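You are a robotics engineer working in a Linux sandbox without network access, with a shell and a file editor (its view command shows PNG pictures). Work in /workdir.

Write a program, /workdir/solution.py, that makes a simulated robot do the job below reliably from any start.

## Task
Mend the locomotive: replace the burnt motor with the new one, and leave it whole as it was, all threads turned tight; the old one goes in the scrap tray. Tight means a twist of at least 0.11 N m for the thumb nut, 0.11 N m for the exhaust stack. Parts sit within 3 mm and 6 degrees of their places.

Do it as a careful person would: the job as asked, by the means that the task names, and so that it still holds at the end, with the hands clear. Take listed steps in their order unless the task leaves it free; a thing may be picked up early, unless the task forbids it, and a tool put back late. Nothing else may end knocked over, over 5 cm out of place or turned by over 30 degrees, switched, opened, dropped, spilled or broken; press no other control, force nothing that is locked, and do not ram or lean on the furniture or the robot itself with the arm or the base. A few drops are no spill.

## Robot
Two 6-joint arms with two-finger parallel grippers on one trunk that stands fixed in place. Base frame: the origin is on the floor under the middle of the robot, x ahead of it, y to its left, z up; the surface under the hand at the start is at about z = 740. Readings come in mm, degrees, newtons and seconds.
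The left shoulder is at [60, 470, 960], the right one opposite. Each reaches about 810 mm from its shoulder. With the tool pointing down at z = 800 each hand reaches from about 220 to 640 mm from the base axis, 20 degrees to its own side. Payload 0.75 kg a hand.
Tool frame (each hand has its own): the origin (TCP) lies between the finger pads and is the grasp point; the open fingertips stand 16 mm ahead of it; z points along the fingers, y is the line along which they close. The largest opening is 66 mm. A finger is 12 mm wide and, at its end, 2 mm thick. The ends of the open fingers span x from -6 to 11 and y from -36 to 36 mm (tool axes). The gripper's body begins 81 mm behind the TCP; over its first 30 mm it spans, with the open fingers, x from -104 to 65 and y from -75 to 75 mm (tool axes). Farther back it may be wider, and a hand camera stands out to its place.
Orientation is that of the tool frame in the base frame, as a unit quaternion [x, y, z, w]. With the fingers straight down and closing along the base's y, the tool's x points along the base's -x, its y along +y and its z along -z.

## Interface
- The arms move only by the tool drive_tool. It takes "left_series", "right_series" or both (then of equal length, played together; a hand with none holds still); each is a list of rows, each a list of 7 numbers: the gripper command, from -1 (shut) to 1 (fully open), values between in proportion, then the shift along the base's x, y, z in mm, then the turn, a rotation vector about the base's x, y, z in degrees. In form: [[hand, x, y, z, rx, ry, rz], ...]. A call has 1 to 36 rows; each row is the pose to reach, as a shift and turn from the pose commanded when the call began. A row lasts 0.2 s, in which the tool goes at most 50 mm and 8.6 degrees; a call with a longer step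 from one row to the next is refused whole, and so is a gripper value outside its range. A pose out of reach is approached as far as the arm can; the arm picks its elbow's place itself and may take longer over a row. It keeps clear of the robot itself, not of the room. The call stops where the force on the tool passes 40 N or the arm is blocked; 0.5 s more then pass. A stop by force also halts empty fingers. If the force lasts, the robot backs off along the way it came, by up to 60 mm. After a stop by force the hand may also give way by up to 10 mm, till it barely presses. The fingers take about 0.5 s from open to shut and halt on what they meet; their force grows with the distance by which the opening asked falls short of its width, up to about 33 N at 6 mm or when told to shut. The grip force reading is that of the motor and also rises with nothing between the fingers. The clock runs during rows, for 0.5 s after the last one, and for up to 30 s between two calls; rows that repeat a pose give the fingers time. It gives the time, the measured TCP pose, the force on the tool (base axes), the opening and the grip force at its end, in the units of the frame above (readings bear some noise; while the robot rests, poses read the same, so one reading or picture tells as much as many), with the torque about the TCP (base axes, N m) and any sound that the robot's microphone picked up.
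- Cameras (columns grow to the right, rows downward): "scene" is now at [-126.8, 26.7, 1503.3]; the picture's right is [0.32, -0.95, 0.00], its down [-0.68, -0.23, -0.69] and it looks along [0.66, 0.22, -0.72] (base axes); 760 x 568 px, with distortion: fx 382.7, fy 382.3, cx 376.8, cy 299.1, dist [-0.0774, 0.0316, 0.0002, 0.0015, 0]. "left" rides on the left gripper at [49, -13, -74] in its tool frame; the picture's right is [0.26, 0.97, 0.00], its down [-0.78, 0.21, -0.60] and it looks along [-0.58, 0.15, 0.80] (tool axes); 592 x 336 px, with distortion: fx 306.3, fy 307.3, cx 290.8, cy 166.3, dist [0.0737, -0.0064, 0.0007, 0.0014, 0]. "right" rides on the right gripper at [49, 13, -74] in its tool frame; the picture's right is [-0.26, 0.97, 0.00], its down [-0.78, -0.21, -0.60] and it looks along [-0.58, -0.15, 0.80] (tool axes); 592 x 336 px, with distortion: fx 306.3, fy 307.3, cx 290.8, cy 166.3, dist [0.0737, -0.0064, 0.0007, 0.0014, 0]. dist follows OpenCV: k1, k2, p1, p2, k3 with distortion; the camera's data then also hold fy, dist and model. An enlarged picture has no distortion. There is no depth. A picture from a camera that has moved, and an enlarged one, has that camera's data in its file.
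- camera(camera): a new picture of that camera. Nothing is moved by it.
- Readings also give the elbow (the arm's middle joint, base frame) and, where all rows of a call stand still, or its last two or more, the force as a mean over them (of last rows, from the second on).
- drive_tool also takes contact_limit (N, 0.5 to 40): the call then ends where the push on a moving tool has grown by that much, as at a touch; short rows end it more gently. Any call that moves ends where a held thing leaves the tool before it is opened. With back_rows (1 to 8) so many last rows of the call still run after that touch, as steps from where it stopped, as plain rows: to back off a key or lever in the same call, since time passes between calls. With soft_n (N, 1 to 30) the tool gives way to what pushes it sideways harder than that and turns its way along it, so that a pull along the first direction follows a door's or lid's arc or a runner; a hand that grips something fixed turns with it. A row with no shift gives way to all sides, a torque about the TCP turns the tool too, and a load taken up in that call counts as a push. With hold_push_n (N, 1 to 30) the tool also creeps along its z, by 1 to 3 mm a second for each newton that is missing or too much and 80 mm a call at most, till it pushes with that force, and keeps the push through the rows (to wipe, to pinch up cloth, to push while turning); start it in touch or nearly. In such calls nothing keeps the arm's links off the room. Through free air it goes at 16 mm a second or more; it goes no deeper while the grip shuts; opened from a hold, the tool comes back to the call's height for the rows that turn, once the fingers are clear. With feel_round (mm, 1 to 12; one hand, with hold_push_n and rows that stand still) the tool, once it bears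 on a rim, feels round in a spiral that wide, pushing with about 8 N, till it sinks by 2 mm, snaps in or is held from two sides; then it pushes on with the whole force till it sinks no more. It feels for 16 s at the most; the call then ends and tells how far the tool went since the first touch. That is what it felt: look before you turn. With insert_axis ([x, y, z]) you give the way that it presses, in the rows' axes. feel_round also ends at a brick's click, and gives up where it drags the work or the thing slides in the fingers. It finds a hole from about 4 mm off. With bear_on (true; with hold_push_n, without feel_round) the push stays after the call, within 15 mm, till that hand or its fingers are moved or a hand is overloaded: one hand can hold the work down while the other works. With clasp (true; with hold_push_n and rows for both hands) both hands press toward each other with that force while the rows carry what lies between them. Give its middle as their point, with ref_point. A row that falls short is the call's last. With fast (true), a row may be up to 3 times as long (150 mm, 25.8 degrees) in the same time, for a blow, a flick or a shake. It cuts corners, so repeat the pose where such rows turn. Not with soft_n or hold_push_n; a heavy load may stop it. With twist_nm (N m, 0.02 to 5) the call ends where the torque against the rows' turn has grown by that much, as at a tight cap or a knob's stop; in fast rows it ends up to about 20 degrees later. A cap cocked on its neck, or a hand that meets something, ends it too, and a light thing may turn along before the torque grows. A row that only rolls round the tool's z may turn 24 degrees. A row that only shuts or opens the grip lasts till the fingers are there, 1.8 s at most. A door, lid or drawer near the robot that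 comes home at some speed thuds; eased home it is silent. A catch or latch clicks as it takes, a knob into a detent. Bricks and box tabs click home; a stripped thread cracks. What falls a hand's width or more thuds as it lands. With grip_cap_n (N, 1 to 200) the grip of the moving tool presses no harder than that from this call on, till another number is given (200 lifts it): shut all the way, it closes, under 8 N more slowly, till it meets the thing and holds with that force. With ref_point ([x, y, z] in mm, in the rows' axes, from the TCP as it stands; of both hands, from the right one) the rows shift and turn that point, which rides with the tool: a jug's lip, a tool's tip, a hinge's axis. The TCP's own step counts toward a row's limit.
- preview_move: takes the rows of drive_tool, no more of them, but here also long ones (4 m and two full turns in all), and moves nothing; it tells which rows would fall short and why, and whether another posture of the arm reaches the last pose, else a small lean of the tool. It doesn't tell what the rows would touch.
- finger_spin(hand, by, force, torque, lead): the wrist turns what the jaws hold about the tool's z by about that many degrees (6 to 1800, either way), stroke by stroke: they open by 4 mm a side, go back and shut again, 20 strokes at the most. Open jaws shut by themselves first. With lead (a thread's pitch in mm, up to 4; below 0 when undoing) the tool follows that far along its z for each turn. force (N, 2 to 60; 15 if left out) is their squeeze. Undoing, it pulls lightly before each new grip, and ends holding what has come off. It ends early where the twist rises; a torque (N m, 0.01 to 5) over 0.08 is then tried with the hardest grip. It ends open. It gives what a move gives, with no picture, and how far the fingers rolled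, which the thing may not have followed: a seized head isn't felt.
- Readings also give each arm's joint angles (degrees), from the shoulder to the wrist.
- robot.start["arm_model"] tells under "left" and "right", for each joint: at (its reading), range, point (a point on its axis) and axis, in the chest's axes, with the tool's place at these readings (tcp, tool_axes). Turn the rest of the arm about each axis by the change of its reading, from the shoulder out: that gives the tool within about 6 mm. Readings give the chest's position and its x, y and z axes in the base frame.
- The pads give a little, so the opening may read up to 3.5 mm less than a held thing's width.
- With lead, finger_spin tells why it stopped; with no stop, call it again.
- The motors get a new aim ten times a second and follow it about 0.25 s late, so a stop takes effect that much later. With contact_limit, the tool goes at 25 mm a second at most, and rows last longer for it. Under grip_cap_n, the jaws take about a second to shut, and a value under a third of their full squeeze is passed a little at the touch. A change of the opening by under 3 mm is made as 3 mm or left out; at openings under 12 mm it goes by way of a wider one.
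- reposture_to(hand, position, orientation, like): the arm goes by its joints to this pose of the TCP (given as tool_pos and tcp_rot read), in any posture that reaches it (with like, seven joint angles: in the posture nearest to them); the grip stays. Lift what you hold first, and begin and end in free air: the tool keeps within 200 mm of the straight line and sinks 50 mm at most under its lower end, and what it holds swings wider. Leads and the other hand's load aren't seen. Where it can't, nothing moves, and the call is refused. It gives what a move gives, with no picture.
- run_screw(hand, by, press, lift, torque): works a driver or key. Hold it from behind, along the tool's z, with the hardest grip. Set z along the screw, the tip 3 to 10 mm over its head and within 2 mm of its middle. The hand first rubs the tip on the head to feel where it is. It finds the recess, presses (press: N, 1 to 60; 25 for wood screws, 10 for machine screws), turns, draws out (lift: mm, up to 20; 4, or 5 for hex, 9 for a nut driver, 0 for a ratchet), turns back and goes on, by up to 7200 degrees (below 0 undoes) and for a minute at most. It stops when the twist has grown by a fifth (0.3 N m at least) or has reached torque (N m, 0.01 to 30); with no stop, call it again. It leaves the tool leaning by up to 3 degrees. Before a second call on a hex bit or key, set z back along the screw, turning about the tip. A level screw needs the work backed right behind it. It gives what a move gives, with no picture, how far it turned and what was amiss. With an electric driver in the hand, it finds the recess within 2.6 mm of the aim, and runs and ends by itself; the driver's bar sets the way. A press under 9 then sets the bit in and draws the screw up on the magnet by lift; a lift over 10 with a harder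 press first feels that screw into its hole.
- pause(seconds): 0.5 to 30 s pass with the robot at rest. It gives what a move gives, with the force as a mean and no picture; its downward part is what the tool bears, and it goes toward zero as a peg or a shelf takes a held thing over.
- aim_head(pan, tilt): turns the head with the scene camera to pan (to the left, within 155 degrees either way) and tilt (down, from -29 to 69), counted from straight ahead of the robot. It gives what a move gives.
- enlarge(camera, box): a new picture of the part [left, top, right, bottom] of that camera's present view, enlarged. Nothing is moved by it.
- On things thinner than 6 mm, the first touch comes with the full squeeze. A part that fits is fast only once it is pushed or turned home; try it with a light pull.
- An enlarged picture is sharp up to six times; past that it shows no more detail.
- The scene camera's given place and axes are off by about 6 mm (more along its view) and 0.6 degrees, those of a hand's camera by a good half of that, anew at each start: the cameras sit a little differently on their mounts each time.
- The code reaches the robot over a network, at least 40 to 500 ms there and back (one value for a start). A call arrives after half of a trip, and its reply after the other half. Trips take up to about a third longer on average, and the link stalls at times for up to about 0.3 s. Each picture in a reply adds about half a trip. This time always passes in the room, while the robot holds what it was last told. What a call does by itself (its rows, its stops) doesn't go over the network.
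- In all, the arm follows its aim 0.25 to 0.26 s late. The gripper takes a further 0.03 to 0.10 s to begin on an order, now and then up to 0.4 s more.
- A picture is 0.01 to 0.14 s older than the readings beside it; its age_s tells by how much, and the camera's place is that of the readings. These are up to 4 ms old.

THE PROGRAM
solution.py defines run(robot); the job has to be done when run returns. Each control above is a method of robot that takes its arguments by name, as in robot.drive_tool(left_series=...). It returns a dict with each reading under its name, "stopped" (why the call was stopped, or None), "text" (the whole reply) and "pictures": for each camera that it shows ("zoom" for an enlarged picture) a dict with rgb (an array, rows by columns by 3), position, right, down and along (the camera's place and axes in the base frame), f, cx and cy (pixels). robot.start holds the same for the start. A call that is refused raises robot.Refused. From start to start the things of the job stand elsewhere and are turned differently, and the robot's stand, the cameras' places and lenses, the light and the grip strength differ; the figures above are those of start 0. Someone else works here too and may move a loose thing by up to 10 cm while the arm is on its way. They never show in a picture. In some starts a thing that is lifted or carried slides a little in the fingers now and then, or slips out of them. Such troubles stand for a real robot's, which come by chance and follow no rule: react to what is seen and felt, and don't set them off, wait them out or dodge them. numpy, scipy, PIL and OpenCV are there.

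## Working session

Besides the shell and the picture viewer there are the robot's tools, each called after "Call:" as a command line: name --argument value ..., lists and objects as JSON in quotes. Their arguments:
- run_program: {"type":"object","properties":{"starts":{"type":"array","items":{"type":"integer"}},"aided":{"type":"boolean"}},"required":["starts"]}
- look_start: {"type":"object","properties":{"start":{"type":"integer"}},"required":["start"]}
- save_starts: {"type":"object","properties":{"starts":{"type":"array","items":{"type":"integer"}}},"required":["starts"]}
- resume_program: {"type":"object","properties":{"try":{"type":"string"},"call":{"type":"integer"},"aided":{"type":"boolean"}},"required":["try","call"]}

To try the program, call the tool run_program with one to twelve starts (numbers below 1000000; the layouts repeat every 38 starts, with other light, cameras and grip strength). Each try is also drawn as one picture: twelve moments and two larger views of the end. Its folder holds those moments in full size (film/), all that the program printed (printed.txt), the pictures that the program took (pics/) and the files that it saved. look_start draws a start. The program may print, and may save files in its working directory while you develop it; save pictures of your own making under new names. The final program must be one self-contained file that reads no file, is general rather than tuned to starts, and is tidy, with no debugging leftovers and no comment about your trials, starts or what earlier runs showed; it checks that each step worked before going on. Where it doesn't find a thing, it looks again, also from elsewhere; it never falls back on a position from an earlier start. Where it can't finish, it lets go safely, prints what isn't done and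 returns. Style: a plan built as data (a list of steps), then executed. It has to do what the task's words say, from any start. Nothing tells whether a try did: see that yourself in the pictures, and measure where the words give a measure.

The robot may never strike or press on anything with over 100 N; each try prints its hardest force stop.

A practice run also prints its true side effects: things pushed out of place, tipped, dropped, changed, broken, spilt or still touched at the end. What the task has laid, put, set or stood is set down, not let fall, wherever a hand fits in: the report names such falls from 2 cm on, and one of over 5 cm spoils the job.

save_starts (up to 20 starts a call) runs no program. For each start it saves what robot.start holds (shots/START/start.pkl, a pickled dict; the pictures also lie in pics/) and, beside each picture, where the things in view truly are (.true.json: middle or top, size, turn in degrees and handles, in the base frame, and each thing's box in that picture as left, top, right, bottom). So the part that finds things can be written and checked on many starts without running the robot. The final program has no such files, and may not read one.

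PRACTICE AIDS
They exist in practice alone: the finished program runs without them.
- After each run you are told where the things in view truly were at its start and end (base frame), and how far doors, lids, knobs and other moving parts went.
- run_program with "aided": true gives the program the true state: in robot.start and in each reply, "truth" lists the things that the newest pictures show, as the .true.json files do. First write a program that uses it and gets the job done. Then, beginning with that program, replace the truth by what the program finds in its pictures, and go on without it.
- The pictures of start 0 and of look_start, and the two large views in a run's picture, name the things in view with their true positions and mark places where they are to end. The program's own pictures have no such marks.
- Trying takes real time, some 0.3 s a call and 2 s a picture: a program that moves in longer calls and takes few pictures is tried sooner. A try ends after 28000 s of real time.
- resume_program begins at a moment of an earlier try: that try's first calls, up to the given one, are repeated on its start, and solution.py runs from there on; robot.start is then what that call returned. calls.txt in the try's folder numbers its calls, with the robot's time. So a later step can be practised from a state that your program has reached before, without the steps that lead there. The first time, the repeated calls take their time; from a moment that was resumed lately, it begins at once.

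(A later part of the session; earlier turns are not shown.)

```bash
cd /workdir; cat dev/arm.py
```

```text
from vis import *


# ---------------------------------------------------------------- arms

JOINTS = [0, 1, 3, 4, 5, 6]
CREEP = np.array([0.04, 0.04, 0.12, 0.4, 0.45, 0.04])      # share of its play that a joint makes up in one call
ERROR_SPREAD = np.array([0.7, 0.7, 0.7, 2.0, 1.6, 3.5, 8.0, 8.0, 4.0])
OPEN_GAP = 66.0
MISHAPS = ("force on the tool", "left the tool", "blocked")
PAD = np.array([3.5, 0.0, 10.0])                            # the point of the tool between the middles of the pads


class Trouble(Exception):
    """A step did not go as it should."""


def downward(yaw=0.0, lean=(0, 0, 0)):
    """The tool pointing down, turned by yaw about the vertical and then leant by a rotation vector."""
    return rot(lean) @ rot((0, 0, yaw)) @ np.diag([-1.0, 1.0, -1.0])


def raised(T, height):
    return pose((0, 0, height)) @ T


class Chain:
    """The joints of one arm, from the robot's own model."""

    def __init__(self, start, name):
        model = start["arm_model"][name]
        chest = pose(start["chest position"], np.array(start["chest axes"]).T)
        self.zero = np.array(model["at"])[JOINTS]
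        self.limits = np.array(model["range"])[JOINTS].T
        self.points = apply(chest, np.array(model["point"])[JOINTS])
        axes = np.array(model["axis"])[JOINTS] @ chest[:3, :3].T
        self.axes = axes / np.linalg.norm(axes, axis=1, keepdims=True)
        self.tool = chest @ pose(model["tcp"], Rotation.from_matrix(np.array(model["tool_axes"]).T).as_matrix())
        self.wrist = apply(inv(self.tool), self.points[4])
        self.length = np.linalg.norm(self.points[2] - self.points[1]) + np.linalg.norm(self.points[4] - self.points[2])

    def forward(self, q):
        """The tool's pose, and its shift and turn for one degree of each joint."""
        T, axes, points = np.eye(4), [], []
        for axis, point, angle in zip(self.axes, self.points, q - self.zero):
            axes.append(T[:3, :3] @ axis)
            points.append(apply(T, point))
            T = T @ twist(np.r_[0, 0, 0, axis * angle], point)
        T = T @ self.tool
        axes = np.array(axes)
        return T, np.vstack([np.radians(np.cross(axes, T[:3, 3] - points)).T, axes.T])

    def stretch(self, T):
        """How far the wrist is from the shoulder with the tool at T."""
        return np.linalg.norm(apply(T, self.wrist) - self.points[1])

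    def within_reach(self, T):
        """T, drawn toward the shoulder as far as the arm's length asks."""
        arm = apply(T, self.wrist) - self.points[1]
        return pose(arm * min(0, (self.length - 1.5) / np.linalg.norm(arm) - 1)) @ T

    def inverse(self, T, q):
        """The joint angles near q for this pose."""
        if self.stretch(T) < self.length - 0.2:
            for _ in range(40):
                now, J = self.forward(q)
                step = np.linalg.solve(J.T @ J + 1e-3 * np.eye(6), J.T @ offset(now, T))
                q = q + step * min(1, 12 / (np.abs(step).max() + 1e-9))
                q[2] = max(q[2], 14.0)
                if np.abs(step).max() < 2e-3:
                    return q
        raise Trouble("a pose is out of reach")


class Hand:
    """One arm. Its poses are true poses in the work frame; what its camera sees of the work keeps them true."""

    def __init__(self, robot, name):
        self.robot, self.name = robot, name
        self.side = 1 if name == "left" else -1
        self.chain = Chain(robot.start, name)
        self.frame = np.eye(4)              # the work frame in the base frame
        axes = np.array([[0.2555, 0.9668, 0.0005], [-0.7757, 0.205, -0.5968], [-0.577, 0.1524, 0.8024]])
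        axes *= np.outer((self.side, 1, 1), (1, self.side, 1))
        self.stated_mount = self.mount = pose((49, -13 * self.side, -74.2), Rotation.from_matrix(axes.T).as_matrix())
        self.error = np.zeros(9)            # joint offsets, then a shift
        self.doubt = np.diag(ERROR_SPREAD ** 2)
        self.slack = np.zeros(6)            # where each command lies within its joint's play
        self.grip = 1.0
        self.stopped = self.last_view = None
        self.q = np.array(robot.start[name + "_joint angles"])[JOINTS]
        self.aim = self.read(robot.start)   # the commanded orientation

    def read(self, reply):
        """Take in the readings; returns the tool's orientation as read."""
        reading = pose(reply[self.name + "_tool_pos"], Rotation.from_quat(reply[self.name + "_tcp_rot"]).as_matrix())
        q = np.array(reply[self.name + "_joint angles"])[JOINTS]
        T, J = self.chain.forward(q)
        weighted = J.T * [4, 4, 4, 1, 1, 1]
        q = q + np.linalg.solve(weighted @ J + np.eye(6), weighted @ offset(T, reading))
        travel = min(np.linalg.norm((q - self.q)[:5]) + 0.2 * abs(q[5] - self.q[5]), 40)
        self.doubt = self.doubt + np.diag(np.r_[[0.001] * 6, [0.03] * 3] * travel)
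        self.q = self.last_read = q
        self.gap = reply[self.name + "_finger_gap"]
        self.torque = -reading[:3, 2] @ reply[self.name + "_moment"]          # against a roll that tightens
        return reading[:3, :3]

    def view(self):
        """A picture of the hand's camera."""
        view = self.last_view = View(self.robot.camera(camera=self.name)["pictures"][self.name])
        self.q = self.chain.inverse(view.pose @ inv(self.stated_mount), self.q)
        view.pose = self.pose @ self.mount
        return view

    def pose_at(self, q):
        return inv(self.frame) @ pose(self.error[6:]) @ self.chain.forward(q + self.error[:6])[0]

    @property
    def pose(self):
        return self.pose_at(self.q)

    @property
    def holds(self):
        return self.grip == -1 and self.gap > 8

    @property
    def rolled(self):
        """How far the last joint has turned the tool about its z."""
        return -self.side * self.q[5]

    @property
    def shoulder(self):
        return apply(inv(self.frame), self.chain.points[1] + self.error[6:])

    def stretch(self, T):
        return np.linalg.norm(apply(T, self.chain.wrist) - self.shoulder)

    def joints_for(self, T):
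        """The joint readings for a pose, drawn in to the arm's reach."""
        T = self.chain.within_reach(pose(-self.error[6:]) @ self.frame @ T)
        q = self.chain.inverse(T, self.q + self.error[:6])
        if math.cos(math.radians(q[3])) < 0:        # the wrist has come out turned over
            q = self.chain.inverse(T, q * (1, 1, 1, 1, -1, 1) + (0, 0, 0, 180, 0, 180))
        q = (q - self.error[:6] + 180) % 360 - 180
        if (q < self.chain.limits[0] + 2).any() or (q > self.chain.limits[1] - 2).any():
            raise Trouble("a pose is past a joint's limit")
        return q

    def sensitivity(self):
        """How the tool's shift and turn depend on the errors."""
        return np.kron(np.eye(2), self.frame[:3, :3].T) @ np.c_[self.chain.forward(self.q + self.error[:6])[1], np.eye(6)[:, :3]]

    def pose_doubt(self):
        """The covariance of the tool's shift and turn."""
        H = self.sensitivity()
        return H @ self.doubt @ H.T

    def learn(self, T, info):
        """Take in that the tool is seen at T; info weighs the shift and turn about the TCP."""
        noise = np.linalg.inv(info + 1e-4 * np.eye(6)) + np.diag([0.1] * 3 + [0.05] * 3) ** 2
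        H = self.sensitivity()
        gain = self.doubt @ H.T @ np.linalg.inv(H @ self.doubt @ H.T + noise)
        goal = twist(H @ gain @ offset(self.pose, T), self.pose[:3, 3]) @ self.pose
        for aim in (T, goal):
            self.error += gain @ offset(self.pose, aim)
        self.doubt = self.doubt - gain @ H @ self.doubt

    def friction(self, q):
        """For each joint: its command less its reading without friction, and how far friction holds it back (degrees)."""
        reach = 0.306 * math.sin(math.radians(q[1] + 11.2)) + 0.3 * math.sin(math.radians(q[1] + q[2]))
        return np.array([0, -0.15 - 2.05 * reach, -0.55, 0, 0, 0]), np.array([0.29, 0.2 + 1.2 * reach, 0.52, 0.18, 0.22, 0.32])

    def command(self):
        """The joint angles that are commanded now, and the part of them that the model of friction does not explain."""
        q = self.q + self.friction(self.q)[0] + self.slack
        T, J = self.chain.forward(q)
        rest = np.r_[0, 0, 0, np.linalg.solve(J[3:, 3:], rotvec(self.aim @ T[:3, :3].T))]
        return q + rest, rest

    def restate(self):
        """Command the present pose outright: the arm stops pushing, and its command is known exactly."""
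        T = self.chain.forward(self.q + self.friction(self.q)[0])[0]
        try:
            self.read(self.robot.reposture_to(hand=self.name, position=T[:3, 3].tolist(), like=np.insert(self.q, 2, 0).tolist(),
                                              orientation=Rotation.from_matrix(T[:3, :3]).as_quat().tolist()))
            self.aim, self.slack = T[:3, :3], np.zeros(6)
        except self.robot.Refused as refusal:
            print(f"The {self.name} arm keeps its command: {refusal}")

    def drive(self, rows, slack, **options):
        """Run the rows, and note where the commands now lie in their play; slack is where they would if no joint had moved."""
        before = self.last_read
        reply = self.robot.drive_tool(**{self.name + "_series": [[self.grip, *map(float, row)] for row in rows]}, **options)
        orientation = self.read(reply)
        self.aim = rot(rows[-1][3:]) @ self.aim
        went = self.q - before
        sag, play = self.friction(self.q)
        edge = play * (1 - CREEP)
        sliding = (np.abs(went) > CREEP * play + 0.1) & (went * (slack - went) > -0.1 * np.abs(went))
        self.slack = np.where(sliding, np.sign(went) * edge, np.clip(slack - went, -edge, edge))
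        why = reply["stopped"] or ""
        if "now the measured" in why:
            self.aim, self.slack = orientation, np.clip(-sag, -edge, edge)
            self.restate()
        if any(mishap in why for mishap in MISHAPS):
            raise Trouble(why)
        if self.grip == -1 and not self.holds:
            raise Trouble("the fingers hold nothing")
        return reply

    def follow(self, path, **options):
        """Drive along joint readings; returns how many of them one call took. A joint that is to move gets its play on top."""
        at, slack, run, rows, count = self.q, self.slack, np.zeros(6), [], 0
        command, rest = self.command()
        origin = last = self.chain.forward(command)[0]
        for q in path:
            sag, play = self.friction(q)
            lead = np.where(np.abs(q - at) > 0.1, np.sign(q - at) * play * (1 - CREEP), np.clip(slack + q - at, -play, play))
            T = self.chain.forward(q + sag + lead + rest)[0]
            step = offset(last, T)
            parts = math.ceil(max(np.linalg.norm(step[:3]) / 49, np.linalg.norm(step[3:]) / (25.6 if options.get("fast") else 8.55), 1e-9))
            if len(rows) + parts > 36:
                break
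            rows += [offset(origin, twist(step * (k + 1) / parts, last[:3, 3]) @ last) for k in range(parts)]
            run = np.where(run * (q - at) > 0, run, 0) + q - at         # how far each joint has gone since it turned round
            at, slack, last, count = q, lead, T, count + 1
        self.stopped = self.drive(rows, at - self.q + slack, **options)["stopped"]
        if not self.stopped:
            short = at - self.q
            self.slack = np.where((run - short) * np.sign(run) > 0.3, slack, 0.5 * (slack + np.clip(slack + short, -play, play)))
        return count

    def line(self, q, T, step=35.0, turn=7.0):
        """Joint readings along the straight way from q to T; the last joint turns the way round that its range allows."""
        goal = self.joints_for(T)
        start, end = (self.chain.forward(np.r_[joints[:5], 0])[0] for joints in (q, goal))
        way, first, roll = offset(start, end), q[5], goal[5] - q[5]
        swing = np.linalg.norm(way[3:] + (0, 0, self.side * roll))
        count = math.ceil(max(np.linalg.norm(way[:3]) / step, swing / turn, abs(roll) / 12, 1e-9))
        q, path = np.r_[q[:5], 0], []
        for share in np.arange(1, count + 1) / count:
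            q = self.chain.inverse(self.chain.within_reach(twist(way * share, start[:3, 3]) @ start), q)
            path.append(np.r_[q[:5], q[5] + first + share * roll])
        return path

    def move(self, T, step=35.0):
        """Go straight to T, by at most `step` in each row."""
        path = self.line(self.q, T, step)
        while path:
            path = path[self.follow(path):]

    def steer(self, goal, point, depth=0.4):
        """One short shift that takes a point of the tool to the goal in spite of friction; depth weighs a miss in height.

        The arm takes turns only in coarse steps, so fine work is done with shifts alone.
        """
        T, J = self.chain.forward(self.q)
        lever = J[:3] + np.radians(np.cross(J[3:].T, T[:3, :3] @ point)).T
        changes = np.linalg.inv(J)[:, :3]
        way = self.frame[:3, :3] @ (goal - apply(self.pose, point))
        play = self.friction(self.q)[1]
        grid = np.stack(np.meshgrid(*[np.linspace(-1, 1, 11)] * 3), -1).reshape(-1, 3) * (0.5, 1, 1) @ (changes @ np.linalg.inv(changes[:3])).T
        best, bend = changes @ way, 0
        for span in (1.8, 1.0, 0.3, 0.08, 0.02):
            slack = self.slack + best + grid * span
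            went = slack - (1 - CREEP) * np.clip(slack, -play, play)
            miss = went @ lever.T + bend - way
            miss[:, 2] *= depth + 0.03 * np.abs(miss[:, 2])
            taken_up = slack - went - self.slack
            k = np.argmin((miss ** 2).sum(1) + (taken_up[:, :3] ** 2) @ (0.15, 0.15, 0.3))
            best = best + grid[k] * span
            bend = apply(self.chain.forward(self.q + went[k])[0], point) - apply(T, point) - lever @ went[k]
        command = self.command()[0]
        shift = offset(self.chain.forward(command)[0], self.chain.forward(command + best)[0]) * (1, 1, 1, 0, 0, 0)
        count = min(36, math.ceil(np.linalg.norm(shift) / 4 + 1e-9))
        self.drive([shift * (k + 1) / count for k in range(count)], self.slack + best)

    def ease(self, goal, point, within=0.4, depth=0.25, tries=6):
        """Steer till a point of the tool is that near the goal."""
        for tried in range(tries):
            miss = apply(self.pose, point) - goal
            if np.linalg.norm(miss * (1, 1, depth)) < within:
                return
            if np.linalg.norm(miss * (1, 1, 0.3)) > (6 if tried else 12):
                raise Trouble("the hand is held off its aim")
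            self.steer(goal, point, depth)

    def plumb(self, goal, point, step=5.0):
        """Take a point of the tool straight up or down to the goal, or till it is held up."""
        height = apply(self.pose, point)[2] - goal[2]
        for done, rest in enumerate(np.linspace(height, 0, math.ceil(abs(height) / step) + 1)[1:]):
            self.steer(goal + (0, 0, rest), point, 0.6)
            if done and apply(self.pose, point)[2] > goal[2] + rest + 4:
                return

    def press(self, force):
        """Sink till the tool bears down with this force."""
        return self.drive([np.zeros(6)] * 6, self.slack, hold_push_n=force, insert_axis=[0, 0, -1])

    def lower_till_touch(self):
        rows = [[self.grip, 0, 0, -5.0 * k, 0, 0, 0] for k in range(1, 37)]
        self.read(self.robot.drive_tool(**{self.name + "_series": rows}, contact_limit=10))

    def roll(self, centre, angle, step, **options):
        """Turn the tool about the line from the wrist to the centre, which leaves the big joints at rest."""
        T = self.pose
        axis = centre - apply(T, self.chain.wrist)
        turns = np.linspace(0, angle, math.ceil(abs(angle) / step) + 1)[1:, None] * axis / np.linalg.norm(axis)
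        path = [np.r_[self.q[:3], self.joints_for(twist(np.r_[0, 0, 0, turn], centre) @ T)[3:]] for turn in turns]
        self.follow(path, fast=True, **options)

    def set_gap(self, gap):
        self.grip = float(np.clip(2 * gap / OPEN_GAP - 1, -1, 1))
        self.drive([np.zeros(6)], self.slack)
```

```bash
cd /workdir; cat dev/parts.py; cat dev/harness.py; cat dev/pic.py
```

```text
from vis import *
from dataclasses import dataclass


# ---------------------------------------------------------------- the things
# Work frame: the origin lies on the floor under the middle of the chassis, y points to the cab's end, z up.
# A loose part has its own frame, with the origin in the middle of its foot.

TABLE_TOP, BOARD_TOP, DECK_TOP, TRAY_FLOOR = 740.0, 752.0, 794.0, 4.0
OVER_BOARD = BOARD_TOP + 22         # a part that is higher does not rest on the board
BOARD_X, BOARD_Y = (-190.0, 120.0), (-380.0, 380.0)
GREY, WOOD, BEECH, SLEEPER = (135, 132, 130), (170, 130, 90), (175, 135, 85), (70, 52, 45)
BRASS, DULL_BRASS, STEEL, LEAD = (215, 170, 60), (130, 95, 26), (160, 155, 150), (150, 150, 165)
BLACK, SLATE, RED, GREEN, WHITE = (45, 43, 45), (85, 84, 90), (160, 50, 45), (55, 105, 60), (200, 192, 188)
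TOP_COLOURS = [WOOD, SLATE, LEAD, GREEN]        # of the tops that a part may come to lie on, the board's aside
TOP_LEVELS = [BOARD_TOP, TABLE_TOP, DECK_TOP, 803.3, 834.0, 856.0]


def around(half, middle=0.0):
    return middle - half, middle + half


def board_solids():
    solids = [(box(around(1000), around(1000), (700, TABLE_TOP)), WOOD), (box(BOARD_X, BOARD_Y, (TABLE_TOP, BOARD_TOP)), GREY),
              (box(around(20.1, 25), around(20.1, 190.4), (BOARD_TOP, 770)), BEECH), (drum(4.7, (769, 770.05), (25, 190.4), 12), SLEEPER)]
    solids += [(box(around(35.9), around(5.1, 29.1 * k), (BOARD_TOP, 755.2)), SLEEPER) for k in range(-4, 5)]
    for s in (-1, 1):
        solids += [(box(around(2, 17.5 * s), around(125.3), (755.2, 760)), BRASS),
                   (box(around(39.6), around(1.4, 109.5 * s), (BOARD_TOP, 771)), BEECH)]
        solids += [(box(around(8, 37.9 * t), around(8.9, 72.8 * s), (BOARD_TOP, 779.2)), BEECH) for t in (-1, 1)]
    return solids


def chassis_solids():
    solids = [(box(around(42.25), around(104.2), (792, DECK_TOP)), SLATE), (box(around(38.9), around(104.2), (782.3, 792)), BLACK),
              (box(around(27), around(104.2), (766, 782.3)), BLACK),
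              (np.vstack([box(around(36.7), around(22.6, 72.2), [DECK_TOP]), box(around(34.3), around(20.2, 72.2), [803.3])]), WOOD),
              (drum(5.4, (793, 794.05), (0, -14), 14), (15, 15, 15)),
              (drum(2.8, (DECK_TOP, 852.7), (0, -86.1), 12), DULL_BRASS), (drum(2, (852.7, 866.5), (0, -86.1), 10), STEEL)]
    for s in (-1, 1):
        solids += [(box(around(41.7), (104.2 * s, 107.4 * s), (766.8, DECK_TOP)), RED),
                   (box(around(11.8), (107.4 * s, 114.2 * s), (781.5, 790.7)), BLACK),
                   (box(around(38.8), around(6.3, 35.5 * s), (778.9, 788)), BRASS),
                   (box(around(8), around(1.4, 68 * s - 28.3), (DECK_TOP, 798.3)), BLACK),
                   (drum(4, (DECK_TOP, 824), (0, 32 * s - 14), 12), DULL_BRASS), (drum(2, (824, 844), (0, 32 * s - 14), 10), STEEL)]
        solids += [(box(around(1.4, 22 * s), around(8, y), (DECK_TOP, 798.3)), BLACK) for y in (22.1, -82.3)]
    inner, outer = (drum(radius, (DECK_TOP, 800.3), (0, -14), 16).reshape(2, 16, 3) for radius in (12.3, 15.45))
    return solids + [(np.vstack([ring[:, [k - 1, k]].reshape(-1, 3) for ring in (inner, outer)]), (225, 218, 205)) for k in range(16)]


def cab_solids():
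    arch = [(41.3 * t, 104.2 - 8.1 * t * t) for t in np.linspace(-1, 1, 11)] + [(-41.3, 94.1), (41.3, 94.1)]
    solids = [(box(around(39.2), around(25.05), (0, 95)), GREEN), (np.array([(x, y, z) for y in around(27.15) for x, z in arch]), WHITE),
              (box(around(27.9), (-35.9, -25.05), (62.2, 65.1)), GREEN), (box(around(39.6), around(10.1), (29.5, 42.7)), (200, 110, 70)),
              (box(around(39.5), around(18.3), (57.6, 87.3)), BRASS), (box(around(39.7), around(16.45), (59.45, 85.45)), BLACK)]
    for s in (-1, 1):
        solids += [(box(around(12.3, 18.1 * s), around(25.35), (69.5, 89.4)), BRASS),
                   (box(around(10.45, 18.1 * s), around(25.55), (71.35, 87.55)), BLACK)]
    return solids


def bonnet_solids():
    solids = [(box(around(26.1), around(72.1), (0, 62)), GREEN), (box(around(20.1), (-72.9, -72.1), (7.8, 54.4)), (110, 80, 35)),
              (drum(3.2, (61, 62.05), (0, -58), 12), (15, 20, 15))]
    return solids + [(box(around(27.1), around(1.25, y), (19.6, 26.6)), BRASS) for y in (28.3, -15.9, -60.1)]


def motor_solids(can, cap):
    return [(drum(12.05, (15, 40.3)), can), (drum(12.05, (40.3, 45)), cap), (drum(3.8, (0, 15), sides=12), DULL_BRASS)]


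def tray_solids():
    corners = [drum(radius, [z], (x, y), 12) for radius, z in ((4.5, 0), (6.3, 2.5), (7, 22)) for x in (-38, 38) for y in (-48, 48)]
    return [(np.vstack(corners), (150, 50, 45))]


def finger_solids(s):
    tip = [(9.4, -0.1, 16.2), (9.4, 1.6, 16.2), (-0.5, -0.1, 15.7), (-0.5, 1.6, 15.7),
           (15.2, 4.55, -30), (18.6, 21.9, -30), (-16.8, 4.4, -30), (-16.8, 21.9, -30)]
    root = [(15.2, 4, -30.1), (19, 23, -30.1), (-17, 4, -30.1), (-17, 23, -30.1), (-32, 7.5, -70), (-32, 45, -70), (26, 5, -70), (26, 45, -70)]
    knuckle = drum(12, (4, 46), (15, -46), 12)[:, [0, 2, 1]]
    return [(np.array(corners) * (1, s, 1), colour) for corners, colour in ((tip, (35, 32, 30)), (root, None), (knuckle, None))]


BOARD, CHASSIS = Shape(board_solids()), Shape(chassis_solids())
FINGERS = {s: Shape(finger_solids(s)) for s in (-1, 1)}
BACKDROP = Shape([(box(around(900), around(900), (400, 410)), (400, 400, 400))])
ROUND = tuple(range(0, 360, 30))


@dataclass
class Part:
    shape: Shape
    colour: tuple               # a colour that tells it from the board ...
    mark: tuple                 # ... and the middle of what has it
    likeness: tuple = (0,)      # turns about its upright axis that leave it alike
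    place: tuple = None         # its foot on the chassis
    hold: float = 0.0           # the height at which the pads take it ...
    spins: tuple = (0,)         # ... with the tool turned by one of these
    width: float = 0.0          # between the pads
    opening: float = 0.0        # of the fingers that come and go
    entry: float = 0.0          # how far over its place it meets its guides ...
    key: tuple = (0, 0, 0)      # ... with this point
    lift: float = 0.0           # how far over its place it is clear of the rest
    thread: float = 0.0         # degrees for which its thread surely holds
    berth: tuple = (0, 0, 0)    # how far aside it comes down, till it is near its guides
    stand: tuple = None         # its foot in the block that is made for it
    tumbles: tuple = ()         # the tilts, about its y, at which it can rest after a fall

    @property
    def bounds(self):
        return np.array([self.shape.corners.min(0), self.shape.corners.max(0)])

    @property
    def spread(self):
        """How far from its mark its colour may show best."""
        return max(8.0, 0.3 * np.ptp(self.bounds, axis=0).max())


def nut(y):
    shape = Shape([(drum(10, (4, 12)), (150, 115, 40)), (drum(5.5, (0, 4), sides=14), DULL_BRASS), (drum(2.3, (11, 12.05), sides=12), (70, 45, 12))])
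    return Part(shape, (190, 145, 40), (0, 0, 9), ROUND, (0, y, 834), 11, (0,), 20, 34, 12, lift=32, thread=2130, tumbles=(42, 90, 180))


def motor(can, cap, colour, mark, stand=None):
    shape = Shape(motor_solids(can, cap))
    return Part(shape, colour, mark, ROUND, (0, -14, 779), 33, (0,), 24, 40, 15, lift=45, stand=stand, tumbles=(90, 180))


PARTS = {
    "cab": Part(Shape(cab_solids()), GREEN, (0, 0, 45), (0,), (0, 72.3, DECK_TOP), 82, (0, 180), 52, 66, 10, lift=78, berth=(0, 5, 0),
                tumbles=(89, -89)),
    "stack": Part(Shape([(drum(7.9, (0, 30)), (30, 30, 30)), (drum(9.55, (30, 33)), (150, 115, 40)), (drum(6.8, (32, 33.1)), BLACK)]),
                  (22, 22, 22), (0, 0, 14), ROUND, (0, -86.1, 856), 13, (0,), 16, 42, 12, lift=32, thread=1650, tumbles=(87, 180)),
    "bonnet": Part(Shape(bonnet_solids()), GREEN, (0, 0, 40), (0,), (0, -28.1, DECK_TOP), 42, (90, -90), 52, 66, 14, (0, -40, 45), 90),
    "rear nut": nut(18),
    "front nut": nut(-46),
    "ballast": Part(Shape([(box(around(14.9), around(42), (0, 10)), LEAD)] + [(drum(3.1, (9, 10.05), (0, y), 12), BLACK) for y in (-32, 32)]),
                    (120, 120, 138), (0, 0, 8), (0,), (0, -14, 824), 9, (90, -90), 30, 46, 22, lift=42),
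    "burnt motor": motor((75, 50, 32), (75, 70, 72), (65, 50, 42), (0, 0, 32)),
    "new motor": motor((165, 160, 158), (200, 70, 60), (190, 62, 55), (0, 0, 43), (25, 190.4, 755)),
    "tray": Part(Shape(tray_solids()), (150, 50, 45), (0, 0, 14), (0, 180)),
}

# Boxes (low corner, high corner) that the gripper keeps out of: table, board, what is fixed on it and what may stand round it.
BLOCK_BOX, CHASSIS_BOX = np.array([[(5, 170, 740), (45, 211, 770)], [(-46, -126, 740), (46, 126, DECK_TOP)]], float)
FIXED_BOXES = np.array([[(-1000, -1000, 700), (1000, 1000, TABLE_TOP)], np.transpose([BOARD_X, BOARD_Y, (TABLE_TOP, BOARD_TOP)]),
                        BLOCK_BOX, CHASSIS_BOX, [(-37, 49, 740), (37, 95, 804)],
                        [(-4, 14, 740), (4, 22, 846)], [(-4, -50, 740), (4, -42, 846)], [(-3, -89, 740), (3, -83, 868)],
                        [(185, -1000, 740), (1000, 1000, 1010)], [(-1000, 490, 740), (1000, 1000, 880)],
                        [(-1000, -1000, 740), (1000, -490, 880)]], float)
TRUNK = np.array([(-1000, -1000, 740), (200, 1000, 842)], float)         # in the base frame
"""dev harness: logging, overlays, checkpoints"""
import sys, time, pickle, os, traceback, inspect
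sys.path.insert(0,'/workdir/dev')
import numpy as np, cv2
cv2.setNumThreads(1)
import world as W, job as J, arm as A
from job import *
from dbg import draw
np.set_printoptions(precision=1,suppress=True,linewidth=200)
OUT=open('out.txt','w'); T0=time.time(); DRV=[]
def say(*a): print(*a,file=OUT,flush=True)
NAMES={'locomotive cab':'cab','engine bonnet':'bonnet','exhaust stack':'stack','locomotive chassis':'chassis','scrap tray':'tray','locomotive project board':'board'}
DROP={'hazard':0,'left':0}; RNG=np.random.default_rng(abs(hash(os.getcwd()[-12:]))%2**31)
def inject(s,kw):
    "practice only: let a carried part fall"
    held=M.world.held
    if not held or not DROP['left'] or not any(f.name=='travel' for f in traceback.extract_stack(limit=9)): return None
    key=held[0].name+'_series'; rows=[list(r) for r in kw[key]]; hit=np.flatnonzero(RNG.random(len(rows))<DROP['hazard'])
    if not len(hit): return None
    k=hit[0]; DROP['left']-=1; g=min(1,2*(PARTS[held[1]].width+10)/66-1); rows=(rows+[rows[-1]]*3)[:min(36,k+3)]
    for r in rows[k:]: r[0]=g
    s.r.drive_tool(**{key:rows}); r=dict(s.r.drive_tool(**{key:[[-1,0,0,0,0,0,0]]})); s.n+=1
    say('   DROP',held[1],'near',(held[0].pose@pose(rotation=np.eye(3))@held[2])[:3,3]+rows[k][1:4],'gap',r[held[0].name+'_finger_gap'])
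    r['stopped']='injected: the held thing left the tool; the commanded pose is now the measured one'; return r
class Counter:
    def __init__(s,robot): s.r=robot; s.n=0; s.start=robot.start; s.Refused=robot.Refused; s.last=robot.start; s.truth={}; s.C=None; s.note(robot.start)
    def note(s,r):
        s.fresh=[]
        for t in r.get('truth') or []:
            if 'centre' in t:
                k=NAMES.get(t['name'],t['name']); s.truth[k]=t; s.fresh.append(k)
                if k=='chassis' and s.C is None: s.C=np.array(t['centre'])*(1,1,0)
    def __getattr__(s,name):
        def f(**kw):
            r=(name=='drive_tool' and inject(s,kw)) or getattr(s.r,name)(**kw); s.n+=1; s.note(r)
            if 'left_tool_pos' in r: s.last=r
            if r.get('stopped'): say('   STOP',s.n,name,r['stopped'][:260])
            snd=[l for l in r.get('text','').split('\n') if 'sound' in l.lower() or 'heard' in l.lower()]
            if snd: say('   SOUND',s.n,snd)
            return r
        return f
    def tell(s,*keys):
        return '; '.join('%s %s y%d t%d'%(k,np.array(t['centre'])-s.C,t['yaw'],t['tilt']) for k,t in s.truth.items() if any(x in k for x in keys) and s.C is not None)
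VERBOSE=False; R=None; SAVE=0.42; CNT=[0]
_match=W.match
def match(view,things,names,pivot,sigma,**o):
    F=_match(view,things,names,pivot,sigma,**o)
    st=[sys._getframe(k).f_code.co_name for k in (1,2,3)]
    if 'search' in st[:2]: return F
    tag='loco' if 'chassis' in names else str(sorted(names)[0])
    if st[0]=='follow_loco' and F.score>.45 and np.abs(F.x).max()<.5: return F
    if st[0]!='confirm' or st[1]=='check_fitted' or F.score<.42 or np.abs(F.x[:2]).max()>4:
        say('   %d %s/%s %s x'%(R.n,st[1],st[0],tag),F.x,'s%.2f n%d'%(F.score,F.count))
    if SAVE and F.score<SAVE and (st[0]!='confirm' or st[1]=='check_fitted' or F.score<.5):
        B=[(sh,F.motion@T if k in names else T) for k,(sh,T) in things.items()]
        im=draw(view,B,[i for i,k in enumerate(things) if k in names],k=1,text='%d %s %.2f'%(R.n,tag,F.score)); CNT[0]+=1
        os.makedirs('ov',exist_ok=True); cv2.imwrite('ov/%04d_%d_%s.jpg'%(R.n,CNT[0]%10,tag.replace(' ','')),im[...,::-1])
    return F
W.match=match
def wrap(cls,name,post):
    f=getattr(cls,name)
    def g(s,*a,**k):
        n0=R.n; r=f(s,*a,**k); post(s,r,n0,*a,**k); return r
    g.__name__=name; setattr(cls,name,g)
def tilt(T): return np.degrees(np.arcsin(T[:2,2]))
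wrap(Hand,'ease',lambda h,r,n0,goal,point,*a,**k: (R.n>n0+2 or sys._getframe(2).f_code.co_name=='seat') and say('   %d ease x%d miss'%(R.n,R.n-n0),apply(h.pose,point)-goal))
wrap(Hand,'plumb',lambda h,r,n0,goal,point,*a,**k: sys._getframe(2).f_code.co_name in ('seat','comes_off') and say('   %d plumb x%d miss'%(R.n,R.n-n0),apply(h.pose,point)-goal))
wrap(Hand,'set_gap',lambda h,r,n0,gap: gap==0 and say('   %d shut gap %.1f pad'%(R.n,h.gap),apply(h.pose,PAD),'tilt',tilt(h.pose)))
wrap(Hand,'roll',lambda h,r,n0,*a,**k: h.grip<-.9 and say('   %d rolled to %.0f gap %.1f pad'%(R.n,h.q[5],h.gap),apply(h.pose,PAD),'tilt',tilt(h.pose),'M %.2f'%h.torque))
def _pressed(h,r,n0,*a,**k):
    held=M.world.held
    say('   %d press'%R.n,a,k,'foot',(h.pose@held[2])[:3,3] if held else apply(h.pose,PAD),'F',r[h.name+'_contact_force'],'|',' / '.join(l for l in r['text'].split('\n') if not l.startswith(("left joints","right joints",'left_','right_','chest','head','truth','time')))[:300])
wrap(Hand,'press',_pressed)
wrap(Planner,'next_move',lambda p,r,n0,name,*a,**k: say('   plan',r.name,'PREPARES' if r.prepares else '','care',p.care,r.hand.name,'pitch %.0f'%np.degrees(np.arccos(-r.grasp[2,2])),'J6',[round(r.hand.joints_for(T@r.grasp)[5]) for T in (r.start,r.end)],'stretch',[round(r.hand.stretch(T@r.grasp)) for T in (r.start,r.end)],'from',r.start[:3,3],'t%d'%tilt_of(r.start),'to',r.end[:3,3],'t%d'%tilt_of(r.end),'lean',tilt(r.start@r.grasp),tilt(r.end@r.grasp)))
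wrap(Mender,'recover',lambda m,r,n0,name: name in PARTS and say('   %d recovered'%R.n,name,name in m.world.at and apply(m.world.at[name],PARTS[name].shape.corners.mean(0)),name in m.world.at and 't%d'%tilt_of(m.world.at[name]),'fitted' if name in m.world.fitted else '','| true',R.tell(name.split()[-1] if 'motor' not in name else name)))
wrap(World,'search',lambda w,r,n0,views,name,*a: say('   %d search'%R.n,name,r and (w.at[name]@(*PARTS[name].shape.corners.mean(0),1))[:3],r and 't%d'%tilt_of(w.at[name]),'| true',R.tell(name.split()[-1] if 'motor' not in name else name)))
wrap(Planner,'screwing',lambda p,r,n0,name: sys._getframe(2).f_code.co_name!='onto_stud' and say('   screwing',name,r[0].name,'lean %.1f'%np.degrees(np.arccos(min(1,-r[1][2,2]))),'stretch %.0f'%r[0].stretch(pose(PARTS[name].place)@r[1])))
wrap(Planner,'viewpoint',lambda p,r,n0,h,T,t: say('   viewpoint',(r-T)[:2,3]))
GOAL=[None]; _steer=Hand.steer
def steer(h,goal,point,*a):
    GOAL[0]=(np.array(goal),np.array(point)); _steer(h,goal,point,*a); GOAL[0]=None
Hand.steer=steer
_drive=Hand.drive
def drive(h,rows,slack,**o):
    q0,s0=h.q.copy(),h.slack.copy()
    try: return _drive(h,rows,slack,**o)
    finally: DRV.append(dict(n=R.n,hand=h.name,q0=q0,s0=s0,q1=h.q.copy(),rows=np.array(rows),slack=np.array(slack),opt=o,by=sys._getframe(2).f_code.co_name,held=M.world.held[1] if M.world.held else None,grip=h.grip,s1=h.slack.copy(),F=R.last[h.name+'_contact_force'],M=R.last[h.name+'_moment'],T=h.pose,gap=h.gap,rest=h.command()[1],t=R.last['time'],goal=GOAL[0]))
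Hand.drive=drive
A.print=J.print=lambda *a: say('   ',*a) if 'took a twist' in a[0] else (say('!!',R.n,*a),say(''.join(traceback.format_exc(limit=-4).splitlines(True)[1:-1:3])),save('t%d'%R.n))
def _over(w,r,n0): h,name,g=w.held; say('   %d hangs at'%R.n,offset(pose(PARTS[name].place),h.pose@g))
wrap(World,'sight_over_place',_over)
wrap(World,'height_over_place',lambda w,r,n0,*a: say('   %d over place %.1f'%(R.n,r)))
def save(tag):
    w=M.world
    d=dict(n=R.n,C=R.C,hands=[{k:v for k,v in h.__dict__.items() if k!='robot'} for h in M.hands],world={k:v for k,v in w.__dict__.items() if k not in('robot','hands','held','tiles','last_tiles')},held=w.held and (w.held[0].name,)+w.held[1:],
           extra={k:v for k,v in M.__dict__.items() if k not in ('hands','world','planner')})
    pickle.dump(d,open(tag+'.pkl','wb')); say('== saved',tag,'call',R.n,'t',R.last['time'],'real %.0f'%(time.time()-T0)); pickle.dump(DRV,open('drv.pkl','wb'))
def begin(robot,state=None):
    global R,M
    R=Counter(robot)
    if state:
        d=pickle.load(open(state,'rb'))
        if 'arm_model' not in R.start: R.start={**pickle.load(open('/workdir/shots/11/start.pkl','rb')),**R.start}
    M=Mender(R)
    if state:
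        R.n=d['n']; R.C=d['C']
        for h,s in zip(M.hands,d['hands']): h.__dict__.update({'last_read':s['q'],**s})
        M.world.__dict__.update(d['world']); M.__dict__.update(d['extra'])
        if d['held']: M.world.held=([h for h in M.hands if h.name==d['held'][0]][0],)+tuple(d['held'][1:])
    return R,M
HAZARD=lambda k: 0
def steps(first,last):
    for k in range(first,last):
        action,name=J.PLAN[k]; say('STEP',k,action.__name__,name)
        DROP['left']=1; DROP['hazard']=HAZARD(k)
        M.perform(action,name)
        say('   at',M.world.at[name][:3,3] if name in M.world.at else None,'| true',R.tell(name.split()[-1] if 'motor' not in name else name)); save('s%d'%k)
PROFILE='none'
def guarded(f):
    def run(robot):
        import cProfile; P=cProfile.Profile() if os.getcwd().endswith(PROFILE) else None
        try: P.runcall(f,robot) if P else f(robot)
        except Exception: say(traceback.format_exc(limit=-5)); save('fail')
        say('cpu %.0f'%time.process_time())
        if P: P.dump_stats('prof.out')
    return run
def breakaway(name):
    "undo a little, logging the torque; then tighten again"
    hand,grasp=M.planner.screwing(name); M.grip_thread(hand,name,grasp,STROKE-20); out=[]; r0=hand.rolled
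    for a in [3]*8+[6]*6+[15]*8:
        M.stroke(hand,name,-a); out.append('%.0f:%.2f'%(r0-hand.rolled,-hand.torque))
    say('   BREAKAWAY',name,' '.join(out)); M.withdraw(hand,name); M.rest(); M.perform(Mender.screw_on,name)
"""pic.py RUN call... : montage of the pictures of these calls"""
import sys,glob,os,subprocess
def files(run):
    calls=[l.split() for l in open(run+'/calls.txt')]; calls=[(int(c[0]),c[3]) for c in calls if len(c)>3]
    pics=sorted((f for f in glob.glob(run+'/pics/*.png') if '/000_' not in f),key=lambda f:int(os.path.basename(f).split('_')[0]))
    return dict(zip([k for k,c in calls if c in('camera','enlarge')],pics))
if __name__=='__main__':
    F=files(sys.argv[1]); fs=[F[int(n)] for n in sys.argv[2:]]; print(fs)
    subprocess.run([sys.executable,'/workdir/dev/mont.py','3' if len(fs)>4 else '2','640' if len(fs)>4 else '760']+fs)
```

```bash
cd /workdir/dev; cat ../runs/054_start26/printed.txt; sed -n 195,262p ../runs/054_start26/calls.txt | cut -c1-200
```

```text
Trouble with the bonnet: the bonnet does not come down.
Trouble with the bonnet: the bonnet does not come down.
Trouble with the bonnet: the bonnet does not come down.
Trouble with the bonnet: the bonnet does not come down.
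Trouble with the bonnet: the bonnet does not come down.
Trouble in letting go: the bonnet does not come down.
Not done: set aside: bonnet; set aside: rear nut; set aside: front nut; set aside: ballast; scrap: burnt motor; put on: new motor; put on: ballast; screw on: front nut; screw on: rear nut; put on: bonnet; screw on: stack; put on: cab
195 272.6 s camera
196 274.2 s drive_tool
197 276.0 s drive_tool
198 276.8 s reposture_to
199 277.8 s drive_tool
200 279.4 s drive_tool
201 281.0 s drive_tool
202 286.7 s drive_tool
203 287.5 s reposture_to
204 287.6 s enlarge
205 287.7 s enlarge
206 287.9 s enlarge
207 291.3 s drive_tool
208 294.8 s drive_tool
209 295.8 s drive_tool
210 295.9 s camera
211 297.4 s drive_tool
212 298.2 s drive_tool
213 299.2 s drive_tool
214 300.4 s drive_tool
215 301.4 s drive_tool
216 302.4 s drive_tool
217 303.6 s drive_tool
218 304.8 s drive_tool
219 306.1 s drive_tool
220 307.6 s drive_tool
221 308.8 s drive_tool
222 310.2 s drive_tool
223 311.4 s drive_tool
224 313.9 s drive_tool
225 315.5 s drive_tool
226 316.7 s drive_tool
227 316.8 s camera
228 318.4 s drive_tool
229 320.2 s drive_tool
230 323.3 s drive_tool
231 324.2 s drive_tool
232 325.4 s drive_tool
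233 325.5 s camera
234 327.1 s drive_tool
235 328.9 s drive_tool
236 331.9 s drive_tool
237 332.8 s drive_tool
238 334.0 s drive_tool
239 334.1 s camera
240 335.6 s drive_tool
241 337.4 s drive_tool
242 340.4 s drive_tool
243 341.3 s drive_tool
244 342.5 s drive_tool
245 342.6 s camera
246 344.4 s drive_tool
247 346.2 s drive_tool
248 349.3 s drive_tool
249 350.2 s drive_tool
250 351.4 s drive_tool
251 351.5 s camera
252 353.1 s drive_tool
253 354.8 s drive_tool
254 357.9 s drive_tool
255 358.8 s drive_tool
256 360.0 s drive_tool
257 360.1 s camera
258 361.7 s drive_tool
259 363.5 s drive_tool
260 364.7 s drive_tool
261 365.5 s drive_tool
262 367.1 s drive_tool
```

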